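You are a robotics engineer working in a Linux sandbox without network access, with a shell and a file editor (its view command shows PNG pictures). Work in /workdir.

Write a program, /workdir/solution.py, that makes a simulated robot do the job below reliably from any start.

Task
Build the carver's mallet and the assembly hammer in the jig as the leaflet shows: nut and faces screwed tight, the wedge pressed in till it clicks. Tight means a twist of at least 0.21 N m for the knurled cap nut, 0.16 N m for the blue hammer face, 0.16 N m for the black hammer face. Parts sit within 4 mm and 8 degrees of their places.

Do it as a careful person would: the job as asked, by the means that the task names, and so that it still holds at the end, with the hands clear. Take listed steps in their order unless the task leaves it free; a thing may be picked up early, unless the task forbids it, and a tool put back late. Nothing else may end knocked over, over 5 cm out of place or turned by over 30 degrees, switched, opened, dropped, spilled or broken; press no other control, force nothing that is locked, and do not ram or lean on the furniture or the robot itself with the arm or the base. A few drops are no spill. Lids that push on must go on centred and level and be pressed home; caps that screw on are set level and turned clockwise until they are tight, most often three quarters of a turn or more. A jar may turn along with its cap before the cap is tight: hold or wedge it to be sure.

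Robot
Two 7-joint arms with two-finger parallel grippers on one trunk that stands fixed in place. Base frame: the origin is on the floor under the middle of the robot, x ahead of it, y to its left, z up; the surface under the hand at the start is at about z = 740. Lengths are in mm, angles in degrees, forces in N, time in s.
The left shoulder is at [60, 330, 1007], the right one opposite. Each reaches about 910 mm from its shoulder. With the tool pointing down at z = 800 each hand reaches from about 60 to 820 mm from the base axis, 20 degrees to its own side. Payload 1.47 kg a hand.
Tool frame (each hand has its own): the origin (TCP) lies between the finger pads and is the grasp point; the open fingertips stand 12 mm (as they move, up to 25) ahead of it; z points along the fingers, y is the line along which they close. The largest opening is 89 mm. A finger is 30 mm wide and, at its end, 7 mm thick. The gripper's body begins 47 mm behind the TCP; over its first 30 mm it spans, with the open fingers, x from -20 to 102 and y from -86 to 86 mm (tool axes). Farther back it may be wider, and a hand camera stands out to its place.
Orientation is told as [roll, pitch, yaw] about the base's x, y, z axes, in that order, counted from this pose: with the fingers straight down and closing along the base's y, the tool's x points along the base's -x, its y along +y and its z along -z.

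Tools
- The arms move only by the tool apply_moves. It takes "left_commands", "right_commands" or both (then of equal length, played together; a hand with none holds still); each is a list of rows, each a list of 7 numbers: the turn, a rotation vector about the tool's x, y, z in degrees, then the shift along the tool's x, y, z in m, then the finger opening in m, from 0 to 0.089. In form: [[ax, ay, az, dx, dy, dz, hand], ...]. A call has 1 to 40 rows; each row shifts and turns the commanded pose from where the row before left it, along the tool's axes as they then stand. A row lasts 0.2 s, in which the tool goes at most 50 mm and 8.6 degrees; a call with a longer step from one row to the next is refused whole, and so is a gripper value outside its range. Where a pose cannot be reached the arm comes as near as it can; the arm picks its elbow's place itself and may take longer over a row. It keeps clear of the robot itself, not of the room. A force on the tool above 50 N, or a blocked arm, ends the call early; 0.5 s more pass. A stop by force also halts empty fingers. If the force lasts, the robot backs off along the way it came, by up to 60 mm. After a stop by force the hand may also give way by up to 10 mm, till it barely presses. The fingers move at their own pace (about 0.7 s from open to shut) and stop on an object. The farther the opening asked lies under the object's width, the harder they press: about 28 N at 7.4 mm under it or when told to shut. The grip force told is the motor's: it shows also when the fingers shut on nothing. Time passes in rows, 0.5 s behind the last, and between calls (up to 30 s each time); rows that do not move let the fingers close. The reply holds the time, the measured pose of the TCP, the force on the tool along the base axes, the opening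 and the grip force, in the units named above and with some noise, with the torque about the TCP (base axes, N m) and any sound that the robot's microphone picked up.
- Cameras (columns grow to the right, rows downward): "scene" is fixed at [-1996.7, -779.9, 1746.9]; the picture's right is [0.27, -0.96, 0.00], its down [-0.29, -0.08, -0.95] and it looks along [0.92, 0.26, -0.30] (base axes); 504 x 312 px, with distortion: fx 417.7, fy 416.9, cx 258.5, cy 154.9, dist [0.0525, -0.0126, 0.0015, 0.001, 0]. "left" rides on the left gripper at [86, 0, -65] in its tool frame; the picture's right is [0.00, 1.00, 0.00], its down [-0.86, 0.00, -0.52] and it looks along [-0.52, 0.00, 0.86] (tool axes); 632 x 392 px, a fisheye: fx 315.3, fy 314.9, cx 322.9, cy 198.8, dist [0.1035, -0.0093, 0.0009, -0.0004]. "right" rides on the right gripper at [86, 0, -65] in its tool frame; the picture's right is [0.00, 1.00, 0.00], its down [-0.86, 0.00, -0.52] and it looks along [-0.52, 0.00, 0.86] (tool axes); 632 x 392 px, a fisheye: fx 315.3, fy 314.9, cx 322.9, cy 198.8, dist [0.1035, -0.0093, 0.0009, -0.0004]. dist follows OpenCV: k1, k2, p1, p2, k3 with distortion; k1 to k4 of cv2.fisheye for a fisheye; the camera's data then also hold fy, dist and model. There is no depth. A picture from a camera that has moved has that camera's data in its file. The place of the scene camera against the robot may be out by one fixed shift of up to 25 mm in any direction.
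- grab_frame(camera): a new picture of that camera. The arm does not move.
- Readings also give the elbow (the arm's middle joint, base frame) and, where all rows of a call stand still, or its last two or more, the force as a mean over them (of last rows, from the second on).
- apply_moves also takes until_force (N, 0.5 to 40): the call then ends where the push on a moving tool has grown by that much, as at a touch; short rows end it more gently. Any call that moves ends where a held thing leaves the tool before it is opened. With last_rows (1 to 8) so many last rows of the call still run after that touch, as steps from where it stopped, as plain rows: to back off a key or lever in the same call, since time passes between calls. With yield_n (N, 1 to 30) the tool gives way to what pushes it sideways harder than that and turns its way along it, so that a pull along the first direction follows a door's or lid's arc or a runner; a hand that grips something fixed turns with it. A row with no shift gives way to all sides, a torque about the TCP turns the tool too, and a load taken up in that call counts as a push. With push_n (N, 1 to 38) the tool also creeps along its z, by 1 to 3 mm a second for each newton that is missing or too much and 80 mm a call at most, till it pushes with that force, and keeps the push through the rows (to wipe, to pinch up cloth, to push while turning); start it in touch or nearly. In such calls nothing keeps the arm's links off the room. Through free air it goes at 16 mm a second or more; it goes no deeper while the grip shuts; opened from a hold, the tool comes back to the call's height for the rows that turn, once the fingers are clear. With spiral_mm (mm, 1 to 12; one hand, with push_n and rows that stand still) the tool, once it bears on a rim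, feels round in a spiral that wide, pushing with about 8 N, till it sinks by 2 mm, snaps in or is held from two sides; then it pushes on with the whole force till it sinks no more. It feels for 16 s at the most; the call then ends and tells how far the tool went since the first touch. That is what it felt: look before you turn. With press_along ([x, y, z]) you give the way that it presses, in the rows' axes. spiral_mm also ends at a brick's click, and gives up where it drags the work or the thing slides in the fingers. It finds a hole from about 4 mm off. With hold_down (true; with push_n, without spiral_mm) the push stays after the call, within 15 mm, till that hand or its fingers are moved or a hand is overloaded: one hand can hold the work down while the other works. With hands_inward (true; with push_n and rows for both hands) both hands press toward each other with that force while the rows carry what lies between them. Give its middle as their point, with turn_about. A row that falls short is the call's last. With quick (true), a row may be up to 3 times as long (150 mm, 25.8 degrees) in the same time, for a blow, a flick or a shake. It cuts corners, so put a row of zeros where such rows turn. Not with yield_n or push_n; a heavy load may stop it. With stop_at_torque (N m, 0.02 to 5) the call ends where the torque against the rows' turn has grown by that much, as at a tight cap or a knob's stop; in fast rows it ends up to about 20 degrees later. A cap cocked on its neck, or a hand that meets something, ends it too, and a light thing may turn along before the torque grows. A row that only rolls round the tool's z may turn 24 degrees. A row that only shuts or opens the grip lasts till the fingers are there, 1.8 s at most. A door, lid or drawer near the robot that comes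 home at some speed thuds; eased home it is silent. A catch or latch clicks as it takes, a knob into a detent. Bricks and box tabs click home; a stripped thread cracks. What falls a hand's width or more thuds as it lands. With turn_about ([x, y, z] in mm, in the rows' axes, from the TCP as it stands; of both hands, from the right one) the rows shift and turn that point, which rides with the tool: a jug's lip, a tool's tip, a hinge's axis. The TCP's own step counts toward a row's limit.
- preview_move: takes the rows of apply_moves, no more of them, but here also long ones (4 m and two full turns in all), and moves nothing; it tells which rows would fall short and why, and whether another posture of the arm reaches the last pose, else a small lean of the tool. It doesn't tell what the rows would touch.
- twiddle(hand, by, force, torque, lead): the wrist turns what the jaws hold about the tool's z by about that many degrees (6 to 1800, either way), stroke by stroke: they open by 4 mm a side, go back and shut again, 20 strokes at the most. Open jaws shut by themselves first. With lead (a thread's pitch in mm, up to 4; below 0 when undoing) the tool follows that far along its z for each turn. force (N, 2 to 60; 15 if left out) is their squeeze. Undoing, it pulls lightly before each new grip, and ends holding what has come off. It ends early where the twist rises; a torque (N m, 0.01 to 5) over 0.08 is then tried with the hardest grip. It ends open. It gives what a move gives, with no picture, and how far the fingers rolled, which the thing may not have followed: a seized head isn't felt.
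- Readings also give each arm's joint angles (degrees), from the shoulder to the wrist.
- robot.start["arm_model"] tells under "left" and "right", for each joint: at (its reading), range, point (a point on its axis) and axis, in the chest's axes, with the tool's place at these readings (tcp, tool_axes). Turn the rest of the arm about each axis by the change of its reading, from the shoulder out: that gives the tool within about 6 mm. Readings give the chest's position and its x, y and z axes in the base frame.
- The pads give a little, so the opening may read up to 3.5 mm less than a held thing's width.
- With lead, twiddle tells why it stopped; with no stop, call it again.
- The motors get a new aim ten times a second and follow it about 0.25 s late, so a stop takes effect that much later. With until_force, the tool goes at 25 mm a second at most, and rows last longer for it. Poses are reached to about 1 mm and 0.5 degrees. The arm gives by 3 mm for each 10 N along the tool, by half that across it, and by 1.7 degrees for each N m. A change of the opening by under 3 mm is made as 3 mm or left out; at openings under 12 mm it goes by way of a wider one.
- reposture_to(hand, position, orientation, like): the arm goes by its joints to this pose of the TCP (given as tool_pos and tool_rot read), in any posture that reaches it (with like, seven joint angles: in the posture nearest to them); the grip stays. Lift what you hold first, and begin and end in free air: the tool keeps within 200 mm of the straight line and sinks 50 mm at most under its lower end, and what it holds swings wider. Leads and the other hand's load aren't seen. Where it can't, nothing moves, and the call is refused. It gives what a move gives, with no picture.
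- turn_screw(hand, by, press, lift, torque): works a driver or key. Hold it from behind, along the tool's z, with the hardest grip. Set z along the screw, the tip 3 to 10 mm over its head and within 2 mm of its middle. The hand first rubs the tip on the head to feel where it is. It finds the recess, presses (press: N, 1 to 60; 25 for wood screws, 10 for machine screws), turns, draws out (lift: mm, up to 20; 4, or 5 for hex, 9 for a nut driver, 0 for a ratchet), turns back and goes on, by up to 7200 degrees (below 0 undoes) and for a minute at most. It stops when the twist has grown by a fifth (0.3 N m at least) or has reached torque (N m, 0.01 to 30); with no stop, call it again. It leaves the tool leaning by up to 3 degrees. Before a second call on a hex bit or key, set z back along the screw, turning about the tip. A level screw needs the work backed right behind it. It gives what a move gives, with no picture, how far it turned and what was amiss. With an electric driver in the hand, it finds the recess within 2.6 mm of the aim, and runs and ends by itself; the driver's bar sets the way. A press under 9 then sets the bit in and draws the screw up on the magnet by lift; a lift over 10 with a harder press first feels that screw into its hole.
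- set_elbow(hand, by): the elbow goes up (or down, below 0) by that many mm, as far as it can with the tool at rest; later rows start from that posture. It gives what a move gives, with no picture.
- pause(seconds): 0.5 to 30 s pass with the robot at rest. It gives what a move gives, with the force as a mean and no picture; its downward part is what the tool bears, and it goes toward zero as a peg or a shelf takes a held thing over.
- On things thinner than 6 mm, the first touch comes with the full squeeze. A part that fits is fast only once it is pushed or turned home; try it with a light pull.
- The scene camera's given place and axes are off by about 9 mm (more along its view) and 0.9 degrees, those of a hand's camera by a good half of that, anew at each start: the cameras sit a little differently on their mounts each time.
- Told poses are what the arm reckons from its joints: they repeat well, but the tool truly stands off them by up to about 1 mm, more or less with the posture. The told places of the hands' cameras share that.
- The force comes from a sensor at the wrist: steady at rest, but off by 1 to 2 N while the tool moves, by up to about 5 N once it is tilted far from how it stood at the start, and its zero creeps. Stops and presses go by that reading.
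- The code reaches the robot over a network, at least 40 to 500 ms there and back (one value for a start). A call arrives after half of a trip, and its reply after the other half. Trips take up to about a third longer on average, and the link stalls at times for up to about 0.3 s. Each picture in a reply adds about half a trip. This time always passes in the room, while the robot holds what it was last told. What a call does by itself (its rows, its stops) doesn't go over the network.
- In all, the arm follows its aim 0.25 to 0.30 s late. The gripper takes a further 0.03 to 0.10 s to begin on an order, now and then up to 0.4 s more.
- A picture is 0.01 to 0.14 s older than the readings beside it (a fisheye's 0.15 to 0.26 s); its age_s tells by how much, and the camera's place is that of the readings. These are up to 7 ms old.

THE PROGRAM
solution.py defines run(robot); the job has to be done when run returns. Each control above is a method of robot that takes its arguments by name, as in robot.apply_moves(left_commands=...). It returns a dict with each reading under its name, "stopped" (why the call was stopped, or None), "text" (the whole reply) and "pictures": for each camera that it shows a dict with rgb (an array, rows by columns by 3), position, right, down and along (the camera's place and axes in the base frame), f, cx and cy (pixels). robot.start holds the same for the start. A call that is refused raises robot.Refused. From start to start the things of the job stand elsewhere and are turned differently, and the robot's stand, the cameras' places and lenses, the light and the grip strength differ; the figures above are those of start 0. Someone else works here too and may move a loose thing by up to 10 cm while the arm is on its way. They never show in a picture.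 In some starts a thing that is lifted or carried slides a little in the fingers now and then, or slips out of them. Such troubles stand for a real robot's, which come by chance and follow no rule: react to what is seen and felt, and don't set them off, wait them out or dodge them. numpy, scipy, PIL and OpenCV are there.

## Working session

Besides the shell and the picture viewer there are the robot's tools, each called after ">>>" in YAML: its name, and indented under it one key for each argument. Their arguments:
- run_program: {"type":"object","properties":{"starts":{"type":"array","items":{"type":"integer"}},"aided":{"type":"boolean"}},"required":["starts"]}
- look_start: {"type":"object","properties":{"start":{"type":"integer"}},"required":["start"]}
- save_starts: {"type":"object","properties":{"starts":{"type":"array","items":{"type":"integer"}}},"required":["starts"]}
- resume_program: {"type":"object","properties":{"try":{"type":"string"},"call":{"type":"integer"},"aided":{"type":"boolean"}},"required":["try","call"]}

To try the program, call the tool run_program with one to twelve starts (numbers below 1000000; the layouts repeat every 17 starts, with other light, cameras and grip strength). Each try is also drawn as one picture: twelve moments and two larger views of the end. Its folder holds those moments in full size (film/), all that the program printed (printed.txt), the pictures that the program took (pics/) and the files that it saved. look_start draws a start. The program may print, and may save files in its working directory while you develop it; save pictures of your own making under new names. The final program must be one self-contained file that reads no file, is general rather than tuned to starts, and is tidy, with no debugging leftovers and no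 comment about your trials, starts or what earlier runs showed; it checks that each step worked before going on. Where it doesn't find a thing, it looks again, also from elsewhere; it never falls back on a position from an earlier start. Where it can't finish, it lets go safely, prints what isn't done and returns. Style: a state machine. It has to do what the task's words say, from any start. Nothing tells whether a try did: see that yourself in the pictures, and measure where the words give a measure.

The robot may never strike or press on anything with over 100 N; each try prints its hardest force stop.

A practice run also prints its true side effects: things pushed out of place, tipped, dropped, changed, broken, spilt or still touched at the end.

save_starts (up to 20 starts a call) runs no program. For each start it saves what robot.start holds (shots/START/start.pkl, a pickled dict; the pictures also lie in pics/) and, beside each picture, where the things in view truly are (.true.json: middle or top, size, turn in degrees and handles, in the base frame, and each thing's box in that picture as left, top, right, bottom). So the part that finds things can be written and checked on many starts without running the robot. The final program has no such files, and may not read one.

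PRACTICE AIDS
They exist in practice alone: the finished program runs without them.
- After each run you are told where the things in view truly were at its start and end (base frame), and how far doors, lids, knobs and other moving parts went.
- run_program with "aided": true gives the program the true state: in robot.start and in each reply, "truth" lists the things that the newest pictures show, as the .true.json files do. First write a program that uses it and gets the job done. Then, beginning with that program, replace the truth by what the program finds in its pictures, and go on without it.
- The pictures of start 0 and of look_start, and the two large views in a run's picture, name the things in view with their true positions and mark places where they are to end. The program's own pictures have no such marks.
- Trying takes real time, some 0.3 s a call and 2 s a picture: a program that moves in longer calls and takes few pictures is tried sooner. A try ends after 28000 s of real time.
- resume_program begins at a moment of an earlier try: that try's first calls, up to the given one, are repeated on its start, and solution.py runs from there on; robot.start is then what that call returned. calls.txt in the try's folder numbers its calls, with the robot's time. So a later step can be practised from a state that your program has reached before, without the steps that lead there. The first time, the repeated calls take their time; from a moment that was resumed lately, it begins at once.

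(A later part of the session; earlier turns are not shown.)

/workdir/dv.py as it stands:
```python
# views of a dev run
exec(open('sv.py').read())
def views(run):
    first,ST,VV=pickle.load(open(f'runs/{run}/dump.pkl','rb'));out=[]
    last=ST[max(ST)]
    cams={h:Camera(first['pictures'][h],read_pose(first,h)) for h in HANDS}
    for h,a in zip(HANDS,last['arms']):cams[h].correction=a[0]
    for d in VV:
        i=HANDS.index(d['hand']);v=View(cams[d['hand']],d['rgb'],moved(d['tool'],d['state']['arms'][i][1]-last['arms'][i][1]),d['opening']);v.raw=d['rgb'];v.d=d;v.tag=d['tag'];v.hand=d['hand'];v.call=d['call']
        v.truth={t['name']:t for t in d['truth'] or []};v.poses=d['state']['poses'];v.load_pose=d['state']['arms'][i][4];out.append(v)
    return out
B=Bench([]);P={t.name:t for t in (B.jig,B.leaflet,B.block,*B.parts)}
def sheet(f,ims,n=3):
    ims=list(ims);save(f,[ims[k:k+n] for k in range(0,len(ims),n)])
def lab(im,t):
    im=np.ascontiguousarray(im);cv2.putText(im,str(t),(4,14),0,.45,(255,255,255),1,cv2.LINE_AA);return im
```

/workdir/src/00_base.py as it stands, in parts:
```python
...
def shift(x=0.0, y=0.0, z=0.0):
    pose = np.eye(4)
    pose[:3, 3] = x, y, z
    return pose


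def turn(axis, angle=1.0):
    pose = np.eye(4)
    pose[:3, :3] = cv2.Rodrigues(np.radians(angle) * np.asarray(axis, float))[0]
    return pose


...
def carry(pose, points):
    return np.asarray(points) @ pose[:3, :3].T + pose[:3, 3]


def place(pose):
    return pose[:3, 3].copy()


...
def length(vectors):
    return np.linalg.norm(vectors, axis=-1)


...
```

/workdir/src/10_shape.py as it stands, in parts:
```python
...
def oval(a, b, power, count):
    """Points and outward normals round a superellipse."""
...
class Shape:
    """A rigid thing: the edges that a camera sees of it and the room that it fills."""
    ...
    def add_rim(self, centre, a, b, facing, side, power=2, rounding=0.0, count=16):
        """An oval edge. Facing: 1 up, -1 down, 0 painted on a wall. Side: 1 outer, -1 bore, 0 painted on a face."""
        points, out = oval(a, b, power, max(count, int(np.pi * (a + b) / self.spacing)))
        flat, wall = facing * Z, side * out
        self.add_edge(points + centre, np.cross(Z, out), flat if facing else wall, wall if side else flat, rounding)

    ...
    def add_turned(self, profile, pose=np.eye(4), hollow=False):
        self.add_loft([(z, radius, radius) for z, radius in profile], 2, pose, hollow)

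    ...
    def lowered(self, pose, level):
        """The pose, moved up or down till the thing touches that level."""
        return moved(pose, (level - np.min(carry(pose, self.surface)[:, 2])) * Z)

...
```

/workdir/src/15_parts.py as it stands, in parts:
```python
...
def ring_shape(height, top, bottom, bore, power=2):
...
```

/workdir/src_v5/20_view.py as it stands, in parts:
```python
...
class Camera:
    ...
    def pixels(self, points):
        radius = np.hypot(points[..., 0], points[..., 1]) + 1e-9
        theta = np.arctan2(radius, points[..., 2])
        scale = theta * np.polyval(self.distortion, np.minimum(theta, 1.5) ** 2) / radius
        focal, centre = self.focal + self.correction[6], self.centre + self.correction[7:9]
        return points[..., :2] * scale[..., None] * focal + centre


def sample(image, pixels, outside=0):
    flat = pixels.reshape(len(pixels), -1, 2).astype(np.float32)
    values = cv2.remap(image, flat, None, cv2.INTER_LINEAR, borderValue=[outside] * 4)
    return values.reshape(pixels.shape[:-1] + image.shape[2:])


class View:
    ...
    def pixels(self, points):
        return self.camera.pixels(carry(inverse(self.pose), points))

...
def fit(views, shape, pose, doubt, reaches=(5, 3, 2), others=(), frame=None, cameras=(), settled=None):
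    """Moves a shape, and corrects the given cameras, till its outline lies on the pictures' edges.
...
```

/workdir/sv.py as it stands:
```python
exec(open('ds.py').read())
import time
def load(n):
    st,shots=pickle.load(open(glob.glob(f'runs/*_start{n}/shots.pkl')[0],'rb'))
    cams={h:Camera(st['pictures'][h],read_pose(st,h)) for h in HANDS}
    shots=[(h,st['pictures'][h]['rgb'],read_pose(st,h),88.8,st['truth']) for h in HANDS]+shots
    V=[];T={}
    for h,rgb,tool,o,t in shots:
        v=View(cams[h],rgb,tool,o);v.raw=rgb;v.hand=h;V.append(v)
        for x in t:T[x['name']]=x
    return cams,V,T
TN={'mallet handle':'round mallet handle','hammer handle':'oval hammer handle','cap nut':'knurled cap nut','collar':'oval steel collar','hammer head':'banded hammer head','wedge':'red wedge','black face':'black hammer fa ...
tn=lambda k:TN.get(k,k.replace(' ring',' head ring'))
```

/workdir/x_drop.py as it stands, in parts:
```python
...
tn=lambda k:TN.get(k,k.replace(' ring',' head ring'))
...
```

View /workdir/v/a.png

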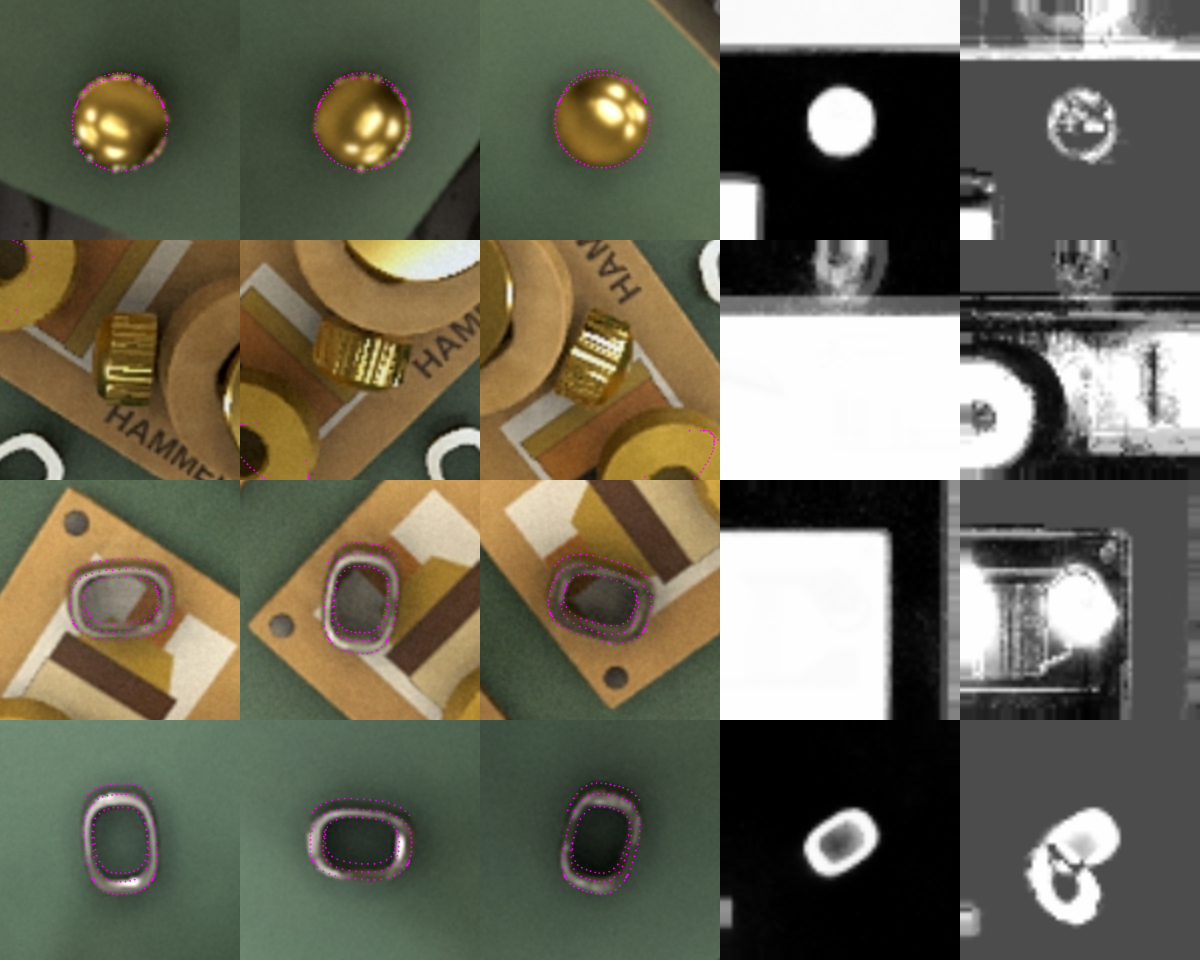

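```bash
cd /workdir && cat > t16.py <<'E'
exec(open('dv.py').read())
D={k:[] for k in ('cap nut','collar','black face','blue face','brass cone','brass disc')}
for s in range(12):
    V=views(f'024_start{s}')
    for k in D:
        for tag in ('close','approach'):
            vs=[v for v in V if v.tag and v.tag[:2]==(tag,k) and tn(k) in v.truth][:3 if tag=='close' else 1]
            if not vs or (s,k)==(0,'cap nut'):continue
            t=vs[0].truth[tn(k)];a=180-t['tilt'] if k=='black face' else t['tilt']
            if a not in(0,180,169):continue
            pose=P[k].shape.lowered(shift(*t['centre'])@turn(Z,t['yaw']+90)@turn(X,180*(a>90)),vs[0].d['state']['table']+max(t['foot_top_z'][0]-740,0))
            if length(place(vs[0].pose)-place(pose))<260:D[k].append((s,tag,a,vs,pose))
    del V
def ev(k,sh):
    r=[fit(vs,sh,pose,(5,5,0,0,0,10*(k=='collar')),(5,3,2))[1] for s,tag,a,vs,pose in D[k]]
    f=[x for x,d in zip(r,D[k]) if d[2]>90]
    return '%.2f/%.2f/f%.2f'%(np.mean(r),min(r),np.mean(f) if f else 0)
def nut(r,h,r2):
    shape = Shape(1.5);shape.add_turned([(0, r), (h, r), (16.2, r2), (18.4, 8), (19.8, 1)]);shape.add_rim(0 * Z, r, r, -1, 1);shape.add_rim(0 * Z, 5, 5, -1, 0,count=48);shape.add_rim(h * Z, r, r, 1, 0);return shape
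print('nut',[(r,h,ev('cap nut',nut(r,h,12))) for r in (15,15.3,15.55,15.8) for h in (13.4,14.5)])
def face(r,h,ro):
    shape = Shape();shape.add_turned([(0, r), (h-ro*.6, r), (24, 20.5 if h==24 else 12)]);shape.add_rim(0 * Z, r, r, -1, 1, rounding=0.6);shape.add_rim(0 * Z, 5, 5, -1, 0,count=48);shape.add_rim(h * Z, r, r, 1, 1, rounding=ro);return shape
for k in ('black face','blue face'):print(k,[(a,ev(k,face(*a))) for a in ((22.9,24,4),(22.9,22,1),(22.9,21,1),(22.7,22,1),(22.7,23,2),(23,20,.1))])
print('collar',[(b,ev('collar',ring_shape(12,(13.6,18.9),b,(9.1,12.5),2.8))) for b in ((11.7,16.7),(11.2,16),(12.2,17),(11.7,16))])
print('cone',[(b,ev('brass cone',ring_shape(14,(21.5,21.5),(b,b),(9.6,9.6)))) for b in (14.5,15,15.5)],'disc',[(b,ev('brass disc',ring_shape(8,(b,b),(c,c),(d,d)))) for b,c,d in ((25.3,25.3,10.4),(25,25,10.4),(24,25.5,10.4),(25.3,25.3,9.6),(25.5,24,10.4))])
ring=oval(1,1,2,16)[0]
for k in ('black face','blue face','cap nut'):
    o=[]
    for s,tag,a,vs,pose in D[k]:
        top=np.r_[place(pose)[:2],carry(pose,P[k].shape.surface)[:,2].max()]
        b=lambda r:np.mean([sample(v.tints,v.pixels(top+r*ring)[None])[...,0].mean() for v in vs])
        o.append((a,round(float(b(8)-b(2.5)),2)))
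    print(k,sorted(o))
E
python3 t16.py
```

```text
nut [(15, 13.4, '0.65/0.55/f0.72'), (15, 14.5, '0.66/0.54/f0.72'), (15.3, 13.4, '0.69/0.54/f0.80'), (15.3, 14.5, '0.71/0.53/f0.80'), (15.55, 13.4, '0.72/0.51/f0.82'), (15.55, 14.5, '0.70/0.49/f0.82'), (15.8, 13.4, '0.69/0.51/f0.79'), (15.8, 14.5, '0.67/0.53/f0.79')]
black face [((22.9, 24, 4), '0.82/0.54/f0.77'), ((22.9, 22, 1), '0.79/0.50/f0.78'), ((22.9, 21, 1), '0.81/0.53/f0.77'), ((22.7, 22, 1), '0.80/0.53/f0.75'), ((22.7, 23, 2), '0.79/0.53/f0.75'), ((23, 20, 0.1), '0.80/0.52/f0.78')]
blue face [((22.9, 24, 4), '0.73/0.46/f0.76'), ((22.9, 22, 1), '0.68/0.48/f0.76'), ((22.9, 21, 1), '0.71/0.49/f0.76'), ((22.7, 22, 1), '0.74/0.53/f0.80'), ((22.7, 23, 2), '0.73/0.53/f0.80'), ((23, 20, 0.1), '0.68/0.45/f0.72')]
collar [((11.7, 16.7), '0.76/0.65/f0.68'), ((11.2, 16), '0.75/0.57/f0.64'), ((12.2, 17), '0.76/0.61/f0.62'), ((11.7, 16), '0.76/0.65/f0.68')]
cone [(14.5, '0.83/0.70/f0.70'), (15, '0.83/0.74/f0.74'), (15.5, '0.82/0.66/f0.66')] disc [(25.3, '0.75/0.62/f0.00'), (25, '0.72/0.53/f0.00'), (24, '0.42/0.29/f0.00'), (25.3, '0.71/0.60/f0.00'), (25.5, '0.75/0.66/f0.00')]
black face [(0, -0.05), (0, -0.03), (0, -0.03), (0, -0.02), (0, -0.02), (0, -0.01), (0, -0.01), (0, 0.0), (0, 0.0), (0, -0.0), (0, 0.0), (0, -0.0), (0, 0.01), (0, 0.02), (0, 0.02), (0, 0.03), (0, 0.04), (0, 0.14), (180, 0.83), (180, 0.96), (180, 1.01)]
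blue face [(0, -0.03), (0, -0.03), (0, -0.02), (0, -0.01), (0, -0.01), (0, -0.01), (0, -0.01), (0, -0.01), (0, -0.0), (0, 0.0), (0, 0.0), (0, -0.0), (0, 0.0), (0, 0.0), (0, 0.0), (0, 0.0), (0, 0.0), (0, 0.01), (0, 0.03), (180, 1.15)]
cap nut [(0, -0.47), (0, -0.29), (0, -0.21), (0, -0.2), (0, -0.17), (0, -0.13), (0, -0.11), (0, -0.08), (0, -0.08), (0, 0.01), (0, 0.03), (0, 0.1), (0, 0.14), (0, 0.29), (169, 1.17)]
```

```bash
cd /workdir && python3 - <<'E'
import re,glob
R={'l':[],'r':[]}
for f in glob.glob('runs/*/log.txt'):
    b={'l':None,'r':None}
    for m in re.finditer(r'(?:apply|repos) ([lr]) [^\[]*\[([-\d.]+), ([-\d.]+), ([-\d.]+)\]',open(f).read()):
        y=float(m[3])*(1 if m[1]=='r' else -1)
        if not b[m[1]] or y>b[m[1]][0]:b[m[1]]=(y,m[2],m[4],f[5:16])
    for k in b:
        if b[k]:R[k].append(b[k])
for k in R:print(k,sorted(R[k])[-5:])
E
grep -h "out of reach, app" runs/02[1-4]*/log.txt | sed -E 's/F \[.*q \[/q [/' | cut -c1-230 | head; grep -E "(apply|repos) l" runs/024_start11/log.txt | awk '$1<227' | tail -2 | cut -c1-160
```

```text
l [(255.8, '643.3', '828.5', '024_start11'), (287.9, '493.6', '872.2', '024_start6/'), (304.6, '538.8', '831.8', '024_start9/'), (309.1, '195.8', '826.2', '024_start7/'), (309.8, '382.6', '1221.7', '021_start48')]
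r [(258.8, '255.0', '823.4', '019_start7/'), (258.9, '254.6', '824.2', '017_start7/'), (297.5, '419.3', '1228.7', '012_start3/'), (312.3, '404.3', '854.2', '024_start1/'), (327.0, '263.5', '869.0', '024_start7/')]
227 374.7 apply r 7  [362.7, 198.1, 829.6] q [ 67  33   6 103 -62  52 119] right hand out of reach, approached as far as the arm can: row 7 (row 7: the arm would meet the other arm; short by 36.0 mm and 5.0 degrees)
229 378.7 apply r 2  [363.4, 198.8, 828.1] F [-0.3, -0.2, 0.3] M [0.03, 0.0, 0.03] o 88.0 0.0 right hand out of reach, approached as far as the arm can: row 2 (row 2: the arm would meet the other arm; short by 34.0 mm and 4.0 degr
231 384.0 apply r 2  [350.1, 214.8, 824.9] F [0.1, -0.2, 0.4] M [0.03, 0.04, 0.03] o 88.0 0.1 right hand out of reach, approached as far as the arm can: row 2 (row 2: the arm would meet the other arm; short by 10.0 mm and 1.0 degr
425 627.5 apply r 1  [239.1, 254.4, 869.2] F [-1.7, 0.4, -0.5] M [-0.04, -0.26, -0.05] o 87.6 0.1 right hand out of reach, approached as far as the arm can: row 1 (row 1: the arm would meet the other arm; short by 1.0 mm and 5.0 d
618 919.7 apply l 9  [206.9, -302.2, 924.9] q [ 75  29  -4  90  23  52 -70] left hand out of reach, approached as far as the arm can: row 9 (row 9: the arm would meet the other arm; short by 7.0 mm and 2.0 degrees)
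153 259.3 apply l 9  [425.9, 247.5, 881.0] F [0.6, -0.1, -0.1] M [0.0, 0.08, -0.03] o 88.0 0.1 q [   0  -10    2  144   27   50 -111]
156 267.6 apply l 22  [328.7, 519.4, 1101.3] F [0.1, -0.2, 0.0] M [0.03, 0.02, 0.01] o 88.0 0.1 q [-36 -29   1 122   0  87   0]
```

```bash
cd /workdir && wc -l src/*.py
```

```text
  102 src/00_base.py
  150 src/10_shape.py
  139 src/15_parts.py
  181 src/20_view.py
  100 src/30_kin.py
   78 src/40_room.py
  237 src/50_arm.py
   72 src/55_spanner.py
  195 src/60_things.py
  191 src/65_find.py
  238 src/70_bench.py
  347 src/80_job.py
 2030 total
```

```bash
cd /workdir && cat src/60_things.py src/65_find.py
```

```text
# -------------------------------------------------------- things of the job

@dataclass(eq=False)
class Grip:
    """A way to hold a part: the tool's pose in the part's frame, and the point of the pads that bears."""
    pose: np.ndarray
    width: float
    point: np.ndarray
    cost: float


def waist(height, yaw=0.0, pitch=0.0, roll=0.0):
    """A frame on a part's axis: fingers come down its z and close along its y."""
    return shift(z=height) @ turn(Z, yaw) @ turn(Y, pitch) @ turn(X, roll)


def pinch(width, frame, depth, lean, cost):
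    """Pads on a waist, with the tool leaning so far and the fingertips reaching that deep below it."""
    inset = depth / (abs(np.sin(np.radians(lean))) + np.cos(np.radians(lean)))
    point = np.array([-np.sign(lean) * max(15 - inset, 0), 0, fingertip(width) - inset])
    return Grip(frame @ aimed(0, lean) @ shift(*-point), width, point, cost)


def all_round(depth, *waists):
    """Grips from every side on each (width, frame, cost)."""
    return [pinch(width, frame @ turn(Y, pitch), depth, lean, cost + abs(lean) / 40)
            for width, frame, cost in waists for pitch in (0, 90, 180, 270) for lean in (0, -20, -35, 25, 45, 53, 60)]


def way_up(tool):
    """The most upward direction in which open fingers leave a part alone."""
    return unit(Z - tool[:3, 1] * tool[2, 1])


@dataclass(eq=False)
class Seat:
    """A part's place on another thing and the length of its way in; a thread's turns and the twist when tight."""
    base: "Thing"
    pose: np.ndarray
    travel: float
    turns: int = 0
    twist: float = 0.0
    clicks: bool = False


@dataclass(eq=False)
class Thing:
    """Something on the table.

    tint: its brightness, redness and blueness against the mat, then how far each may stray.
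    folds: in how many turns about its z it looks the same. reversible: it does so upside down, too.
    lies: its pose over the point of the table where it lies.
    level: the height of its outline as seen from above.
    grips, spare_grips, holds: the ways to carry it to its seat, to move it on the table, and to keep it still.
    """
    name: str
    shape: Shape
    tint: tuple
    folds: int
    lies: np.ndarray
    level: float
    seat: Seat = None
    grips: list = None
    spare_grips: list = None
    holds: list = None
    reversible: bool = False
    blue_end: np.ndarray = None
    pose: np.ndarray = None

    def middle(self, pose):
        corners = self.shape.corners()
        return carry(pose, (corners.min(axis=0) + corners.max(axis=0)) / 2)

    def folds_from_above(self, pose):
        return self.folds if abs(pose[2, 2]) > 0.9 else 1

    def alike(self, pose):
        return [pose @ turn(Z, 360 * k / self.folds) for k in range(self.folds)]

    def ways_to_lie(self):
        """Its poses on a table: as it is laid out, and on each other side that looks different."""
        ways = {}
        for side in (UPRIGHT, turn(X, 180), turn(Y, 90), turn(Y, -90), turn(X, 90), turn(X, -90)):
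            pose = side @ self.lies
            pose = self.shape.lowered(moved(pose, -self.middle(pose)), 0)
            x, _, z = np.round(pose[2, :3])
            if self.middle(pose)[2] < 35:
                ways.setdefault((abs(x) * (self.folds != ROUND), abs(z) if self.reversible else z), pose)
        return list(ways.values())

    def turned_like(self, pose, model):
        """Of the poses that come to the same as the first, the one nearest to the model."""
        between = inverse(pose) @ model
        angle = heading((between[0, 0] + between[1, 1], between[1, 0] - between[0, 1]))
        return pose @ turn(Z, angle if self.folds == ROUND else round(angle * self.folds / 360) * 360 / self.folds)

    def refit(self, views, pose, reaches):
        """Fits the thing where it lies."""
        doubt = (5, 5, 0, 0, 0, 0 if self.folds_from_above(pose) == ROUND else 10)
        return fit(views, self.shape, pose, doubt, reaches, frame=shift(*self.middle(pose)))

    def right_way_round(self, views, pose):
        if self.blue_end is None:
            return True
        ends = carry(pose, [self.blue_end, self.blue_end * (1, -1, 1)]) + HEAD_AXIS * Z
        blueness = sum(sample(view.tints, view.pixels(ends))[..., 2].mean(axis=1) for view in views)
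        return blueness[0] > blueness[1]


ROUND = 24
UPRIGHT = np.eye(4)
METAL = None
MAT = (0.0, 0.0, 0.0, 0.70, 0.07, 0.08)
PAPER = (0.85, 0.20, 0.15, 0.40, 0.12, 0.15)
WOOD = (0.40, 0.43, -0.25, 0.30, 0.12, 0.15)
BLACK = (-0.55, 0.24, 0.15, 0.35, 0.10, 0.10)
BLUE = (0.0, -0.22, 0.66, 0.35, 0.18, 0.22)
BROWN = (-0.30, 0.47, -0.02, 0.30, 0.14, 0.13)
CREAM = (0.60, 0.31, -0.08, 0.30, 0.10, 0.12)
ORANGE = (0.14, 0.61, -0.42, 0.33, 0.13, 0.21)
RED = (-0.12, 0.95, -0.05, 0.35, 0.30, 0.18)
YELLOW = (0.40, 0.38, -0.58, 0.30, 0.10, 0.20)

# Name, height, radius at the top and at the bottom, tint.
RINGS = (("brass cone", 14, 21.5, 14.8, METAL), ("brown ring", 12, 23.4, 22.5, BROWN),
         ("cream ring", 18, 24.8, 23.4, CREAM), ("red ring", 10, 25.6, 24.8, RED),
         ("yellow ring", 18, 27.0, 25.6, YELLOW), ("black ring", 10, 27.8, 27.0, BLACK),
         ("orange ring", 16, 28.9, 27.7, ORANGE), ("brass disc", 8, 25.3, 25.3, METAL))
# How far the tool leans when it threads a part on, and how unwelcome that is: at 45 degrees the spindle
# passes between the gripper and its camera.
LEANS = ((45, 0.0), (38, 1.5), (55, 3.0), (25, 9.0), (0, 9.0))


def lying(height, middle):
    return shift(-middle, 0, height) @ turn(Y, 90)


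def make_parts(jig):
    """The parts in the order of the leaflet."""
    def handle_grips(width, height):
        ways = (90, 35, 0.0), (90, 25, 0.5), (90, 45, 2.0), (90, 15, 2.0), (90, 0, 3.0), (-90, 0, 4.0)
        return [pinch(width, waist(height, pitch=pitch), depth, lean, cost + extra)
                for pitch, lean, cost in ways for depth, extra in ((13, 0.0), (9, 2.0))]

    def handle_waists(*sizes):
        return all_round(9, *[(width, waist(height, yaw), cost) for width, height, yaw, cost in sizes])

    mallet = Thing("mallet handle", mallet_handle_shape(), ORANGE, ROUND, lying(30, MALLET_END / 2), 32,
                   Seat(jig, shift(*MALLET_SOCKET, PLATE_TOP), SOCKET_TOP - PLATE_TOP), handle_grips(27, 94),
                   handle_waists((27, 90, 0, 0.0), (31.5, 55, 0, 3.0), (18, 138, 0, 5.0)),
                   [pinch(28, waist(78, pitch=90), 13, lean, lean / 30) for lean in (0, 15, 30)])
    hammer = Thing("hammer handle", hammer_handle_shape(), BROWN, 2, lying(27, HAMMER_END / 2), 32,
                   Seat(jig, shift(*HAMMER_SOCKET, PLATE_TOP), SOCKET_TOP - PLATE_TOP), handle_grips(26.5, 115),
                   handle_waists((27, 105, 0, 0.0), (20, 105, 90, 2.0), (31, 65, 0, 3.0), (24.5, 150, 0, 3.0)))
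    parts, level = [mallet, hammer], MALLET_SHOULDER
    for name, height, top, bottom, tint in RINGS:
        bore = 10.4 if name == "brass disc" else 9.6
        shape = ring_shape(height, (top, top), (bottom, bottom), (bore, bore))
        hold = height / 2 if top == bottom else height - 2
        parts.append(Thing(name, shape, tint, ROUND, UPRIGHT, height, Seat(mallet, shift(z=level), MALLET_END - level),
                           [pinch(2 * top, waist(hold), hold - 1.5, lean, cost) for lean, cost in LEANS],
                           all_round(height / 2 - 1.5, (2 * top, waist(height / 2), 0.0)), reversible=top == bottom))
        level += height
    nut = Thing("cap nut", nut_shape(), METAL, ROUND, UPRIGHT, 12,
                Seat(mallet, shift(z=level), MALLET_END - level, turns=6, twist=0.21),
                [pinch(31.6, waist(8), 5, lean, cost) for lean, cost in ((0, 0.0), (25, 1.0), (45, 2.0))],
                all_round(5, (31.6, waist(7), 0.0)))
    collar = Thing("collar", ring_shape(12, (13.6, 18.9), (11.7, 16.7), (9.1, 12.5), 2.8), METAL, 2, UPRIGHT, 12,
                   Seat(hammer, shift(z=HAMMER_SHOULDER), HAMMER_END - HAMMER_SHOULDER),
                   [pinch(width, waist(10, yaw), 8.5, lean, cost + extra)
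                    for width, yaw, extra in ((27.2, 90, 0.0), (37.8, 0, 1.0)) for lean, cost in LEANS],
                   all_round(4.5, (27.2, waist(6, 90), 0.0), (37.8, waist(6), 1.0)))
    head = Thing("hammer head", head_shape(), CREAM, 1, UPRIGHT, 32,
                 Seat(hammer, shift(z=HAMMER_SHOULDER + 12), HAMMER_END - HAMMER_SHOULDER - 12),
                 [pinch(50.5, waist(HEAD_AXIS, yaw), 16, lean, lean / 30) for yaw in (90, -90) for lean in (0, 25, 45)],
                 all_round(12, *[(44 if roll == 90 else 50.5, waist(HEAD_AXIS, yaw, roll=roll), abs(roll) / 40)
                                 for yaw in (90, -90) for roll in (0, 40, -40, 90)]),
                 [pinch(50.5, waist(HEAD_AXIS, yaw), 16, lean, abs(lean) / 15)
                  for yaw in (90, -90) for lean in (0, -25, -45, 25, 45)],
                 reversible=True, blue_end=np.array([(0, y, HEAD_AXIS) for y in (-34.5, -36, -37.5, -39)]))
    ways = (31, 90, 45, 0.0), (29, 90, 55, 1.0), (34.5, 90, 30, 1.5), (34.5, -90, 0, 3.0)
    wedge = Thing("wedge", wedge_shape(), RED, 2, lying(7, 16.5), 10,
                  Seat(hammer, shift(z=HAMMER_END - BLADE), BLADE, clicks=True),
                  [pinch(31.8, waist(height, pitch=pitch), 5.5, lean, cost) for height, pitch, lean, cost in ways],
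                  all_round(5.5, (31.8, waist(26), 0.0), (13.8, waist(26, 90), 1.0),
                            (33, waist(16.5, roll=90), 2.0), (33, waist(16.5, roll=-90), 2.0)))
    parts += [nut, collar, head, wedge]
    for name, tint, end in (("black face", BLACK, 1), ("blue face", BLUE, -1)):
        seat = Seat(head, shift(0, end * HEAD_END, HEAD_AXIS) @ turn(X, -90 * end), STUD_END - HEAD_END,
                    turns=4, twist=0.16)
        grips = [pinch(45.8, waist(13), 10, lean, cost) for lean, cost in ((0, 0.0), (25, 8.0), (45, 12.0))]
        parts.append(Thing(name, face_shape(), tint, ROUND, UPRIGHT, 18, seat, grips, all_round(9, (45.8, waist(12), 0))))
    return parts


# ------------------------------------------------------------ finding things

def resemblance(tints, tint):
    """How well each pixel of an image matches a tint. Bare metal takes any colour but the mat's."""
    if tint is METAL:
        return 1 - resemblance(tints, MAT)
    middle, spread = np.reshape(tint, (2, 3))
    off = cv2.transform(tints, np.c_[np.diag(1 / spread), -middle / spread])
    return 1 / (1 + np.square(cv2.transform(off * off, np.ones((1, 3))) / 1.5))


class Chart:
    """The table from straight above, as some views show it between the (shape, pose) things that stand on it."""

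    CELL = 2.0

    def __init__(self, views, table, standing=(), low=(180, -720), high=(980, 680)):
        self.views, self.table, self.standing = views, table, standing
        axes = [np.arange(start, end, self.CELL, dtype=np.float32) for start, end in zip(low, high)]
        self.cells = np.dstack(np.meshgrid(*axes, table, indexing="ij"))
        self.layers = {}
        self.unclaimed = np.ones(self.cells.shape[:2], np.float32)

    def layer(self, level):
        """Each view's tints at that height over the table, and how much each view counts there."""
        if level not in self.layers:
            coarse, size = self.cells[2::5, 2::5] + level * Z, self.cells.shape[1::-1]
            tints, weights = [], []
            for view in self.views:
                pixels = cv2.resize(view.pixels(coarse).astype(np.float32), size)
                sight = place(view.pose) - coarse
                merit = (unit(sight)[..., 2] ** 4 * (300 / length(sight)) ** 2).astype(np.float32)
                tints.append(sample(view.tints, pixels))
                weights.append(sample(view.window(self.standing), pixels) * cv2.resize(merit, size))
            self.layers = {level: (tints, weights / (np.sum(weights, axis=0) + 0.01))}
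        return self.layers[level]

    def likeness(self, tint, level):
        """How well the table matches a tint at that height."""
        return sum(weight * resemblance(tints, tint) for tints, weight in zip(*self.layer(level)))

    def changes(self, earlier, level):
        """How unlike these views are to each of the earlier chart's, at that height."""
        old = [(tints, weight < 0.01) for tints, weight in zip(*earlier.layer(level))]
        total = 0
        for tints, weight in zip(*self.layer(level)):
            offs = [cv2.transform(np.square(tints - was), np.array([[6.0, 80, 60]])) + 9 * unseen for was, unseen in old]
            total += weight * np.minimum(np.min(offs, axis=0), 1)
        return total.astype(np.float32)

    def stencil(self, shape, pose):
        """Positive where the shape covers the table, negative round it."""
        corners = carry(pose, shape.corners())
        count = int(np.max(length(corners[:, :2])) / self.CELL) + 5
        steps = np.arange(-count, count + 1) * self.CELL
        heights = np.linspace(1, min(np.max(corners[:, 2]), 50) - 1, 7)
        points = np.stack(np.meshgrid(steps, steps, heights, indexing="ij"), axis=-1)
        inside = np.any(shape.depth(carry(inverse(pose), points)) > -0.3, axis=2).astype(np.float32)
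        rim = cv2.dilate(inside, cv2.getStructuringElement(cv2.MORPH_ELLIPSE, (9, 9))) - inside
        return inside / inside.sum() - 0.9 * rim / rim.sum()

    def peaks(self, likeness, stencil, yaws, count):
        """The (score, spot on the table) at which the turned stencil matches best."""
        middle = (len(stencil) // 2,) * 2
        turned = (cv2.warpAffine(stencil, cv2.getRotationMatrix2D(middle, float(yaw), 1), stencil.shape)
                  for yaw in yaws)
        scores = np.array([cv2.filter2D(likeness, -1, each, borderType=cv2.BORDER_CONSTANT) for each in turned])
        best, found = scores.max(axis=0), []
        floor = max(0.12, 0.4 * best.max())
        while len(found) < count and best.max() > floor:
            i, j = np.unravel_index(np.argmax(best), best.shape)
            found.append((best[i, j], shift(*self.cells[i, j]) @ turn(Z, yaws[np.argmax(scores[:, i, j])])))
            cv2.circle(best, (int(j), int(i)), 15, 0, -1)
        return found

    def best_views(self, point, count=3):
        def merit(view):
            sight = place(view.pose) - point
            shown = np.mean(view.shows(point + 20 * CORNERS * (1, 1, 0), self.standing))
            return (shown - 0.6) * sight[2] / length(sight) ** 2
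        return [view for view in sorted(self.views, key=merit)[-count:] if merit(view) > 0]

    def claim(self, shape, pose):
        """Keeps later searches off the place of a thing."""
        corners = (carry(pose, shape.corners()) - self.cells[0, 0])[:, 1::-1] / self.CELL
        cv2.fillConvexPoly(self.unclaimed, cv2.convexHull(corners.astype(np.int32)), 0)

    def sightings(self, thing):
        """The likeliest (merit, pose) of a thing: by its colour and outline from above, then by its edges."""
        stencil, found = self.stencil(thing.shape, thing.lies), []
        folds = thing.folds_from_above(thing.lies)
        yaws = np.arange(0, 360 / folds, 15 if len(stencil) < 60 else 6)
        likeness = self.likeness(thing.tint, thing.level) * self.unclaimed
        for score, spot in self.peaks(likeness, stencil, yaws, 6 if thing.tint is METAL else 2):
            views = self.best_views(place(spot))
            for yaw in () if not views else (0, 180) if folds == 1 else (0,):
                pose, support = thing.refit(views, spot @ turn(Z, yaw) @ thing.lies, (6, 4, 2.5, 2))
                found.append((support * np.sqrt(score) * thing.right_way_round(views, pose), pose))
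        return found

    def find(self, things):
        """The poses of those things that the chart shows, by thing. Coloured things claim their places first."""
        poses = {}
        for metal in (False, True):
            group = sorted((thing for thing in things if (thing.tint is METAL) == metal), key=lambda thing: thing.level)
            sightings = [(merit, pose, thing) for thing in group for merit, pose in self.sightings(thing)]
            for merit, pose, thing in sorted(sightings, key=lambda sighting: -sighting[0]):
                cell = (thing.middle(pose) - self.cells[0, 0])[None, None, 1::-1] / self.CELL
                if merit > 0.3 and thing not in poses and sample(self.unclaimed, cell).item() > 0.5:
                    poses[thing] = pose
                    self.claim(thing.shape, pose)
        return poses

    def fallen(self, thing, earlier, others):
        """The likeliest (merit, pose) of a thing that may lie on any side, and on or against the other things."""
        def judge(views, seed, doubt, reaches):
            middle = thing.middle(seed)
            pose, support = fit(views, thing.shape, seed, doubt, reaches, self.standing, shift(*middle))
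            points = carry(pose, thing.shape.surface[::7])
            sunk = max(self.table - np.min(points[:, 2]), *(np.max(shape.depth(carry(inverse(at), points)))
                                                            for shape, at in others))
            inside = 0.85 * points + 0.15 * thing.middle(pose)
            colour = np.mean([resemblance(sample(view.tints, view.pixels(inside[None])), thing.tint) for view in views])
            edges = np.mean([np.sum(view.trace(thing.shape, pose, self.standing)[3]) for view in views])
            merit = support * min(colour / 0.3, 1) * (edges / 100) ** 0.25 / (1 + max(sunk - 1.5, 0) / 20)
            DBG.append((merit, pose, support, colour, edges, sunk, doubt[2] > 0, score, len(views)))
            return merit * thing.right_way_round(views, pose), pose

        found = [(0.0, None)]
        for lies, floor in itertools.product(thing.ways_to_lie(), (0, PLATE_TOP + 2, SOCKET_TOP + 2)):
            stencil, level = self.stencil(thing.shape, lies), floor + 1.4 * thing.middle(lies)[2]
            folds = thing.folds_from_above(lies)
            fresh = self.likeness(thing.tint, level) * np.maximum(self.changes(earlier, level), self.unclaimed * (not floor))
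            for score, spot in self.peaks(fresh, stencil, np.arange(0, 360 / folds, 15 if len(stencil) < 60 else 6), 3):
                views = self.best_views(place(spot) + floor * Z)
                for yaw in () if not views else (0, 180) if folds == 1 else (0,):
                    merit, pose = judge(views, spot @ shift(z=floor) @ turn(Z, yaw) @ lies, (5, 5, 0, 0, 0, 10), (8, 5, 3, 2))
                    found += [(1.05 * merit, pose), judge(views, pose, (5, 5, 5, 10, 10, 10), (8, 5, 3, 2, 2))]
        return max(found, key=lambda sighting: sighting[0])

    def mat(self):
        """Points of the table well inside the mat's edge."""
        green = (self.likeness(MAT, 0) > 0.6).astype(np.uint8)
        outlines, _ = cv2.findContours(green, cv2.RETR_EXTERNAL, cv2.CHAIN_APPROX_SIMPLE)
        edge = cv2.convexHull(max(outlines, key=cv2.contourArea))
        inner = cv2.erode(cv2.fillConvexPoly(0 * green, edge, 1), np.ones((61, 61)), borderValue=0)
        return self.cells[::10, ::10][inner[::10, ::10] > 0]

    def jig(self, thing):
        """Roughly the pose of the jig, which faces the robot; or None."""
        likeness = self.likeness(thing.tint, thing.level) / 2 + self.likeness(METAL, thing.level) / 2
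        for score, spot in self.peaks(likeness, self.stencil(thing.shape, thing.lies), np.arange(-40, 41, 2), 1):
            if score > 0.4:
                return spot
        return None

    def leaflet(self, thing):
        """The leaflet's pose by its lower edge, with paper behind it and mat before and beside it; or None."""
        x, y = np.mgrid[-130:131, -130:131] * self.CELL
        behind = (x > 0) & (x < 24)
        paper, before = behind & (abs(y) < 212), (x < 0) & (x > -16) & (abs(y) < 212)
        ends, beside = paper & (abs(y) > 180), behind & (abs(y) > 216) & (abs(y) < 250)
        stencil = sum(share * patch / patch.sum()
                      for share, patch in ((0.3, paper), (-0.3, before), (0.2, ends), (-0.2, beside)))
        likeness = self.likeness(thing.tint, thing.level) - self.likeness(MAT, thing.level)
        found = []
        for score, spot in self.peaks(likeness, stencil, np.arange(-30, 31, 2), 3):
            pose, support = fit(self.views, thing.shape, spot, (8, 15, 0, 0, 0, 3), (12, 8, 5, 3))
            found.append((score * (support + 0.5), pose))
        merit, pose = max(found, key=lambda sighting: sighting[0], default=(0, None))
        return pose if merit > 0.2 else None


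def calibrate(views, jig, guess):
    """Corrects the camera of these views by the jig; returns the jig's pose and how well it fits."""
    def match_alone(view):
        best, support = guess, 0.0
        for offset in sorted(itertools.product(range(-24, 25, 12), repeat=2), key=length):
            if support < 0.84:
                trial = fit([view], jig, shift(*offset) @ guess, (10, 10, 8, 1, 1, 2), (12, 8, 5, 3, 2))
                best, support = max((best, support), trial, key=lambda result: result[1])
        return match_outline(view, jig, best, 2) if support > 0.75 else None

    matches = list(filter(None, (match_alone(view) for view in views if len(view.trace(jig, guess)[0]) > 250)))
    if len(matches) < 3:
        return guess, 0.0
    views, doubt = [match.view for match in matches], (10, 10, 3, 0.1, 0.1, 2)
    pose, _ = fit(views, jig, guess, doubt, (30, 6), cameras=[views[0].camera], settled=matches)
    return fit(views, jig, pose, doubt, (2, 1.5), cameras=[views[0].camera])
```

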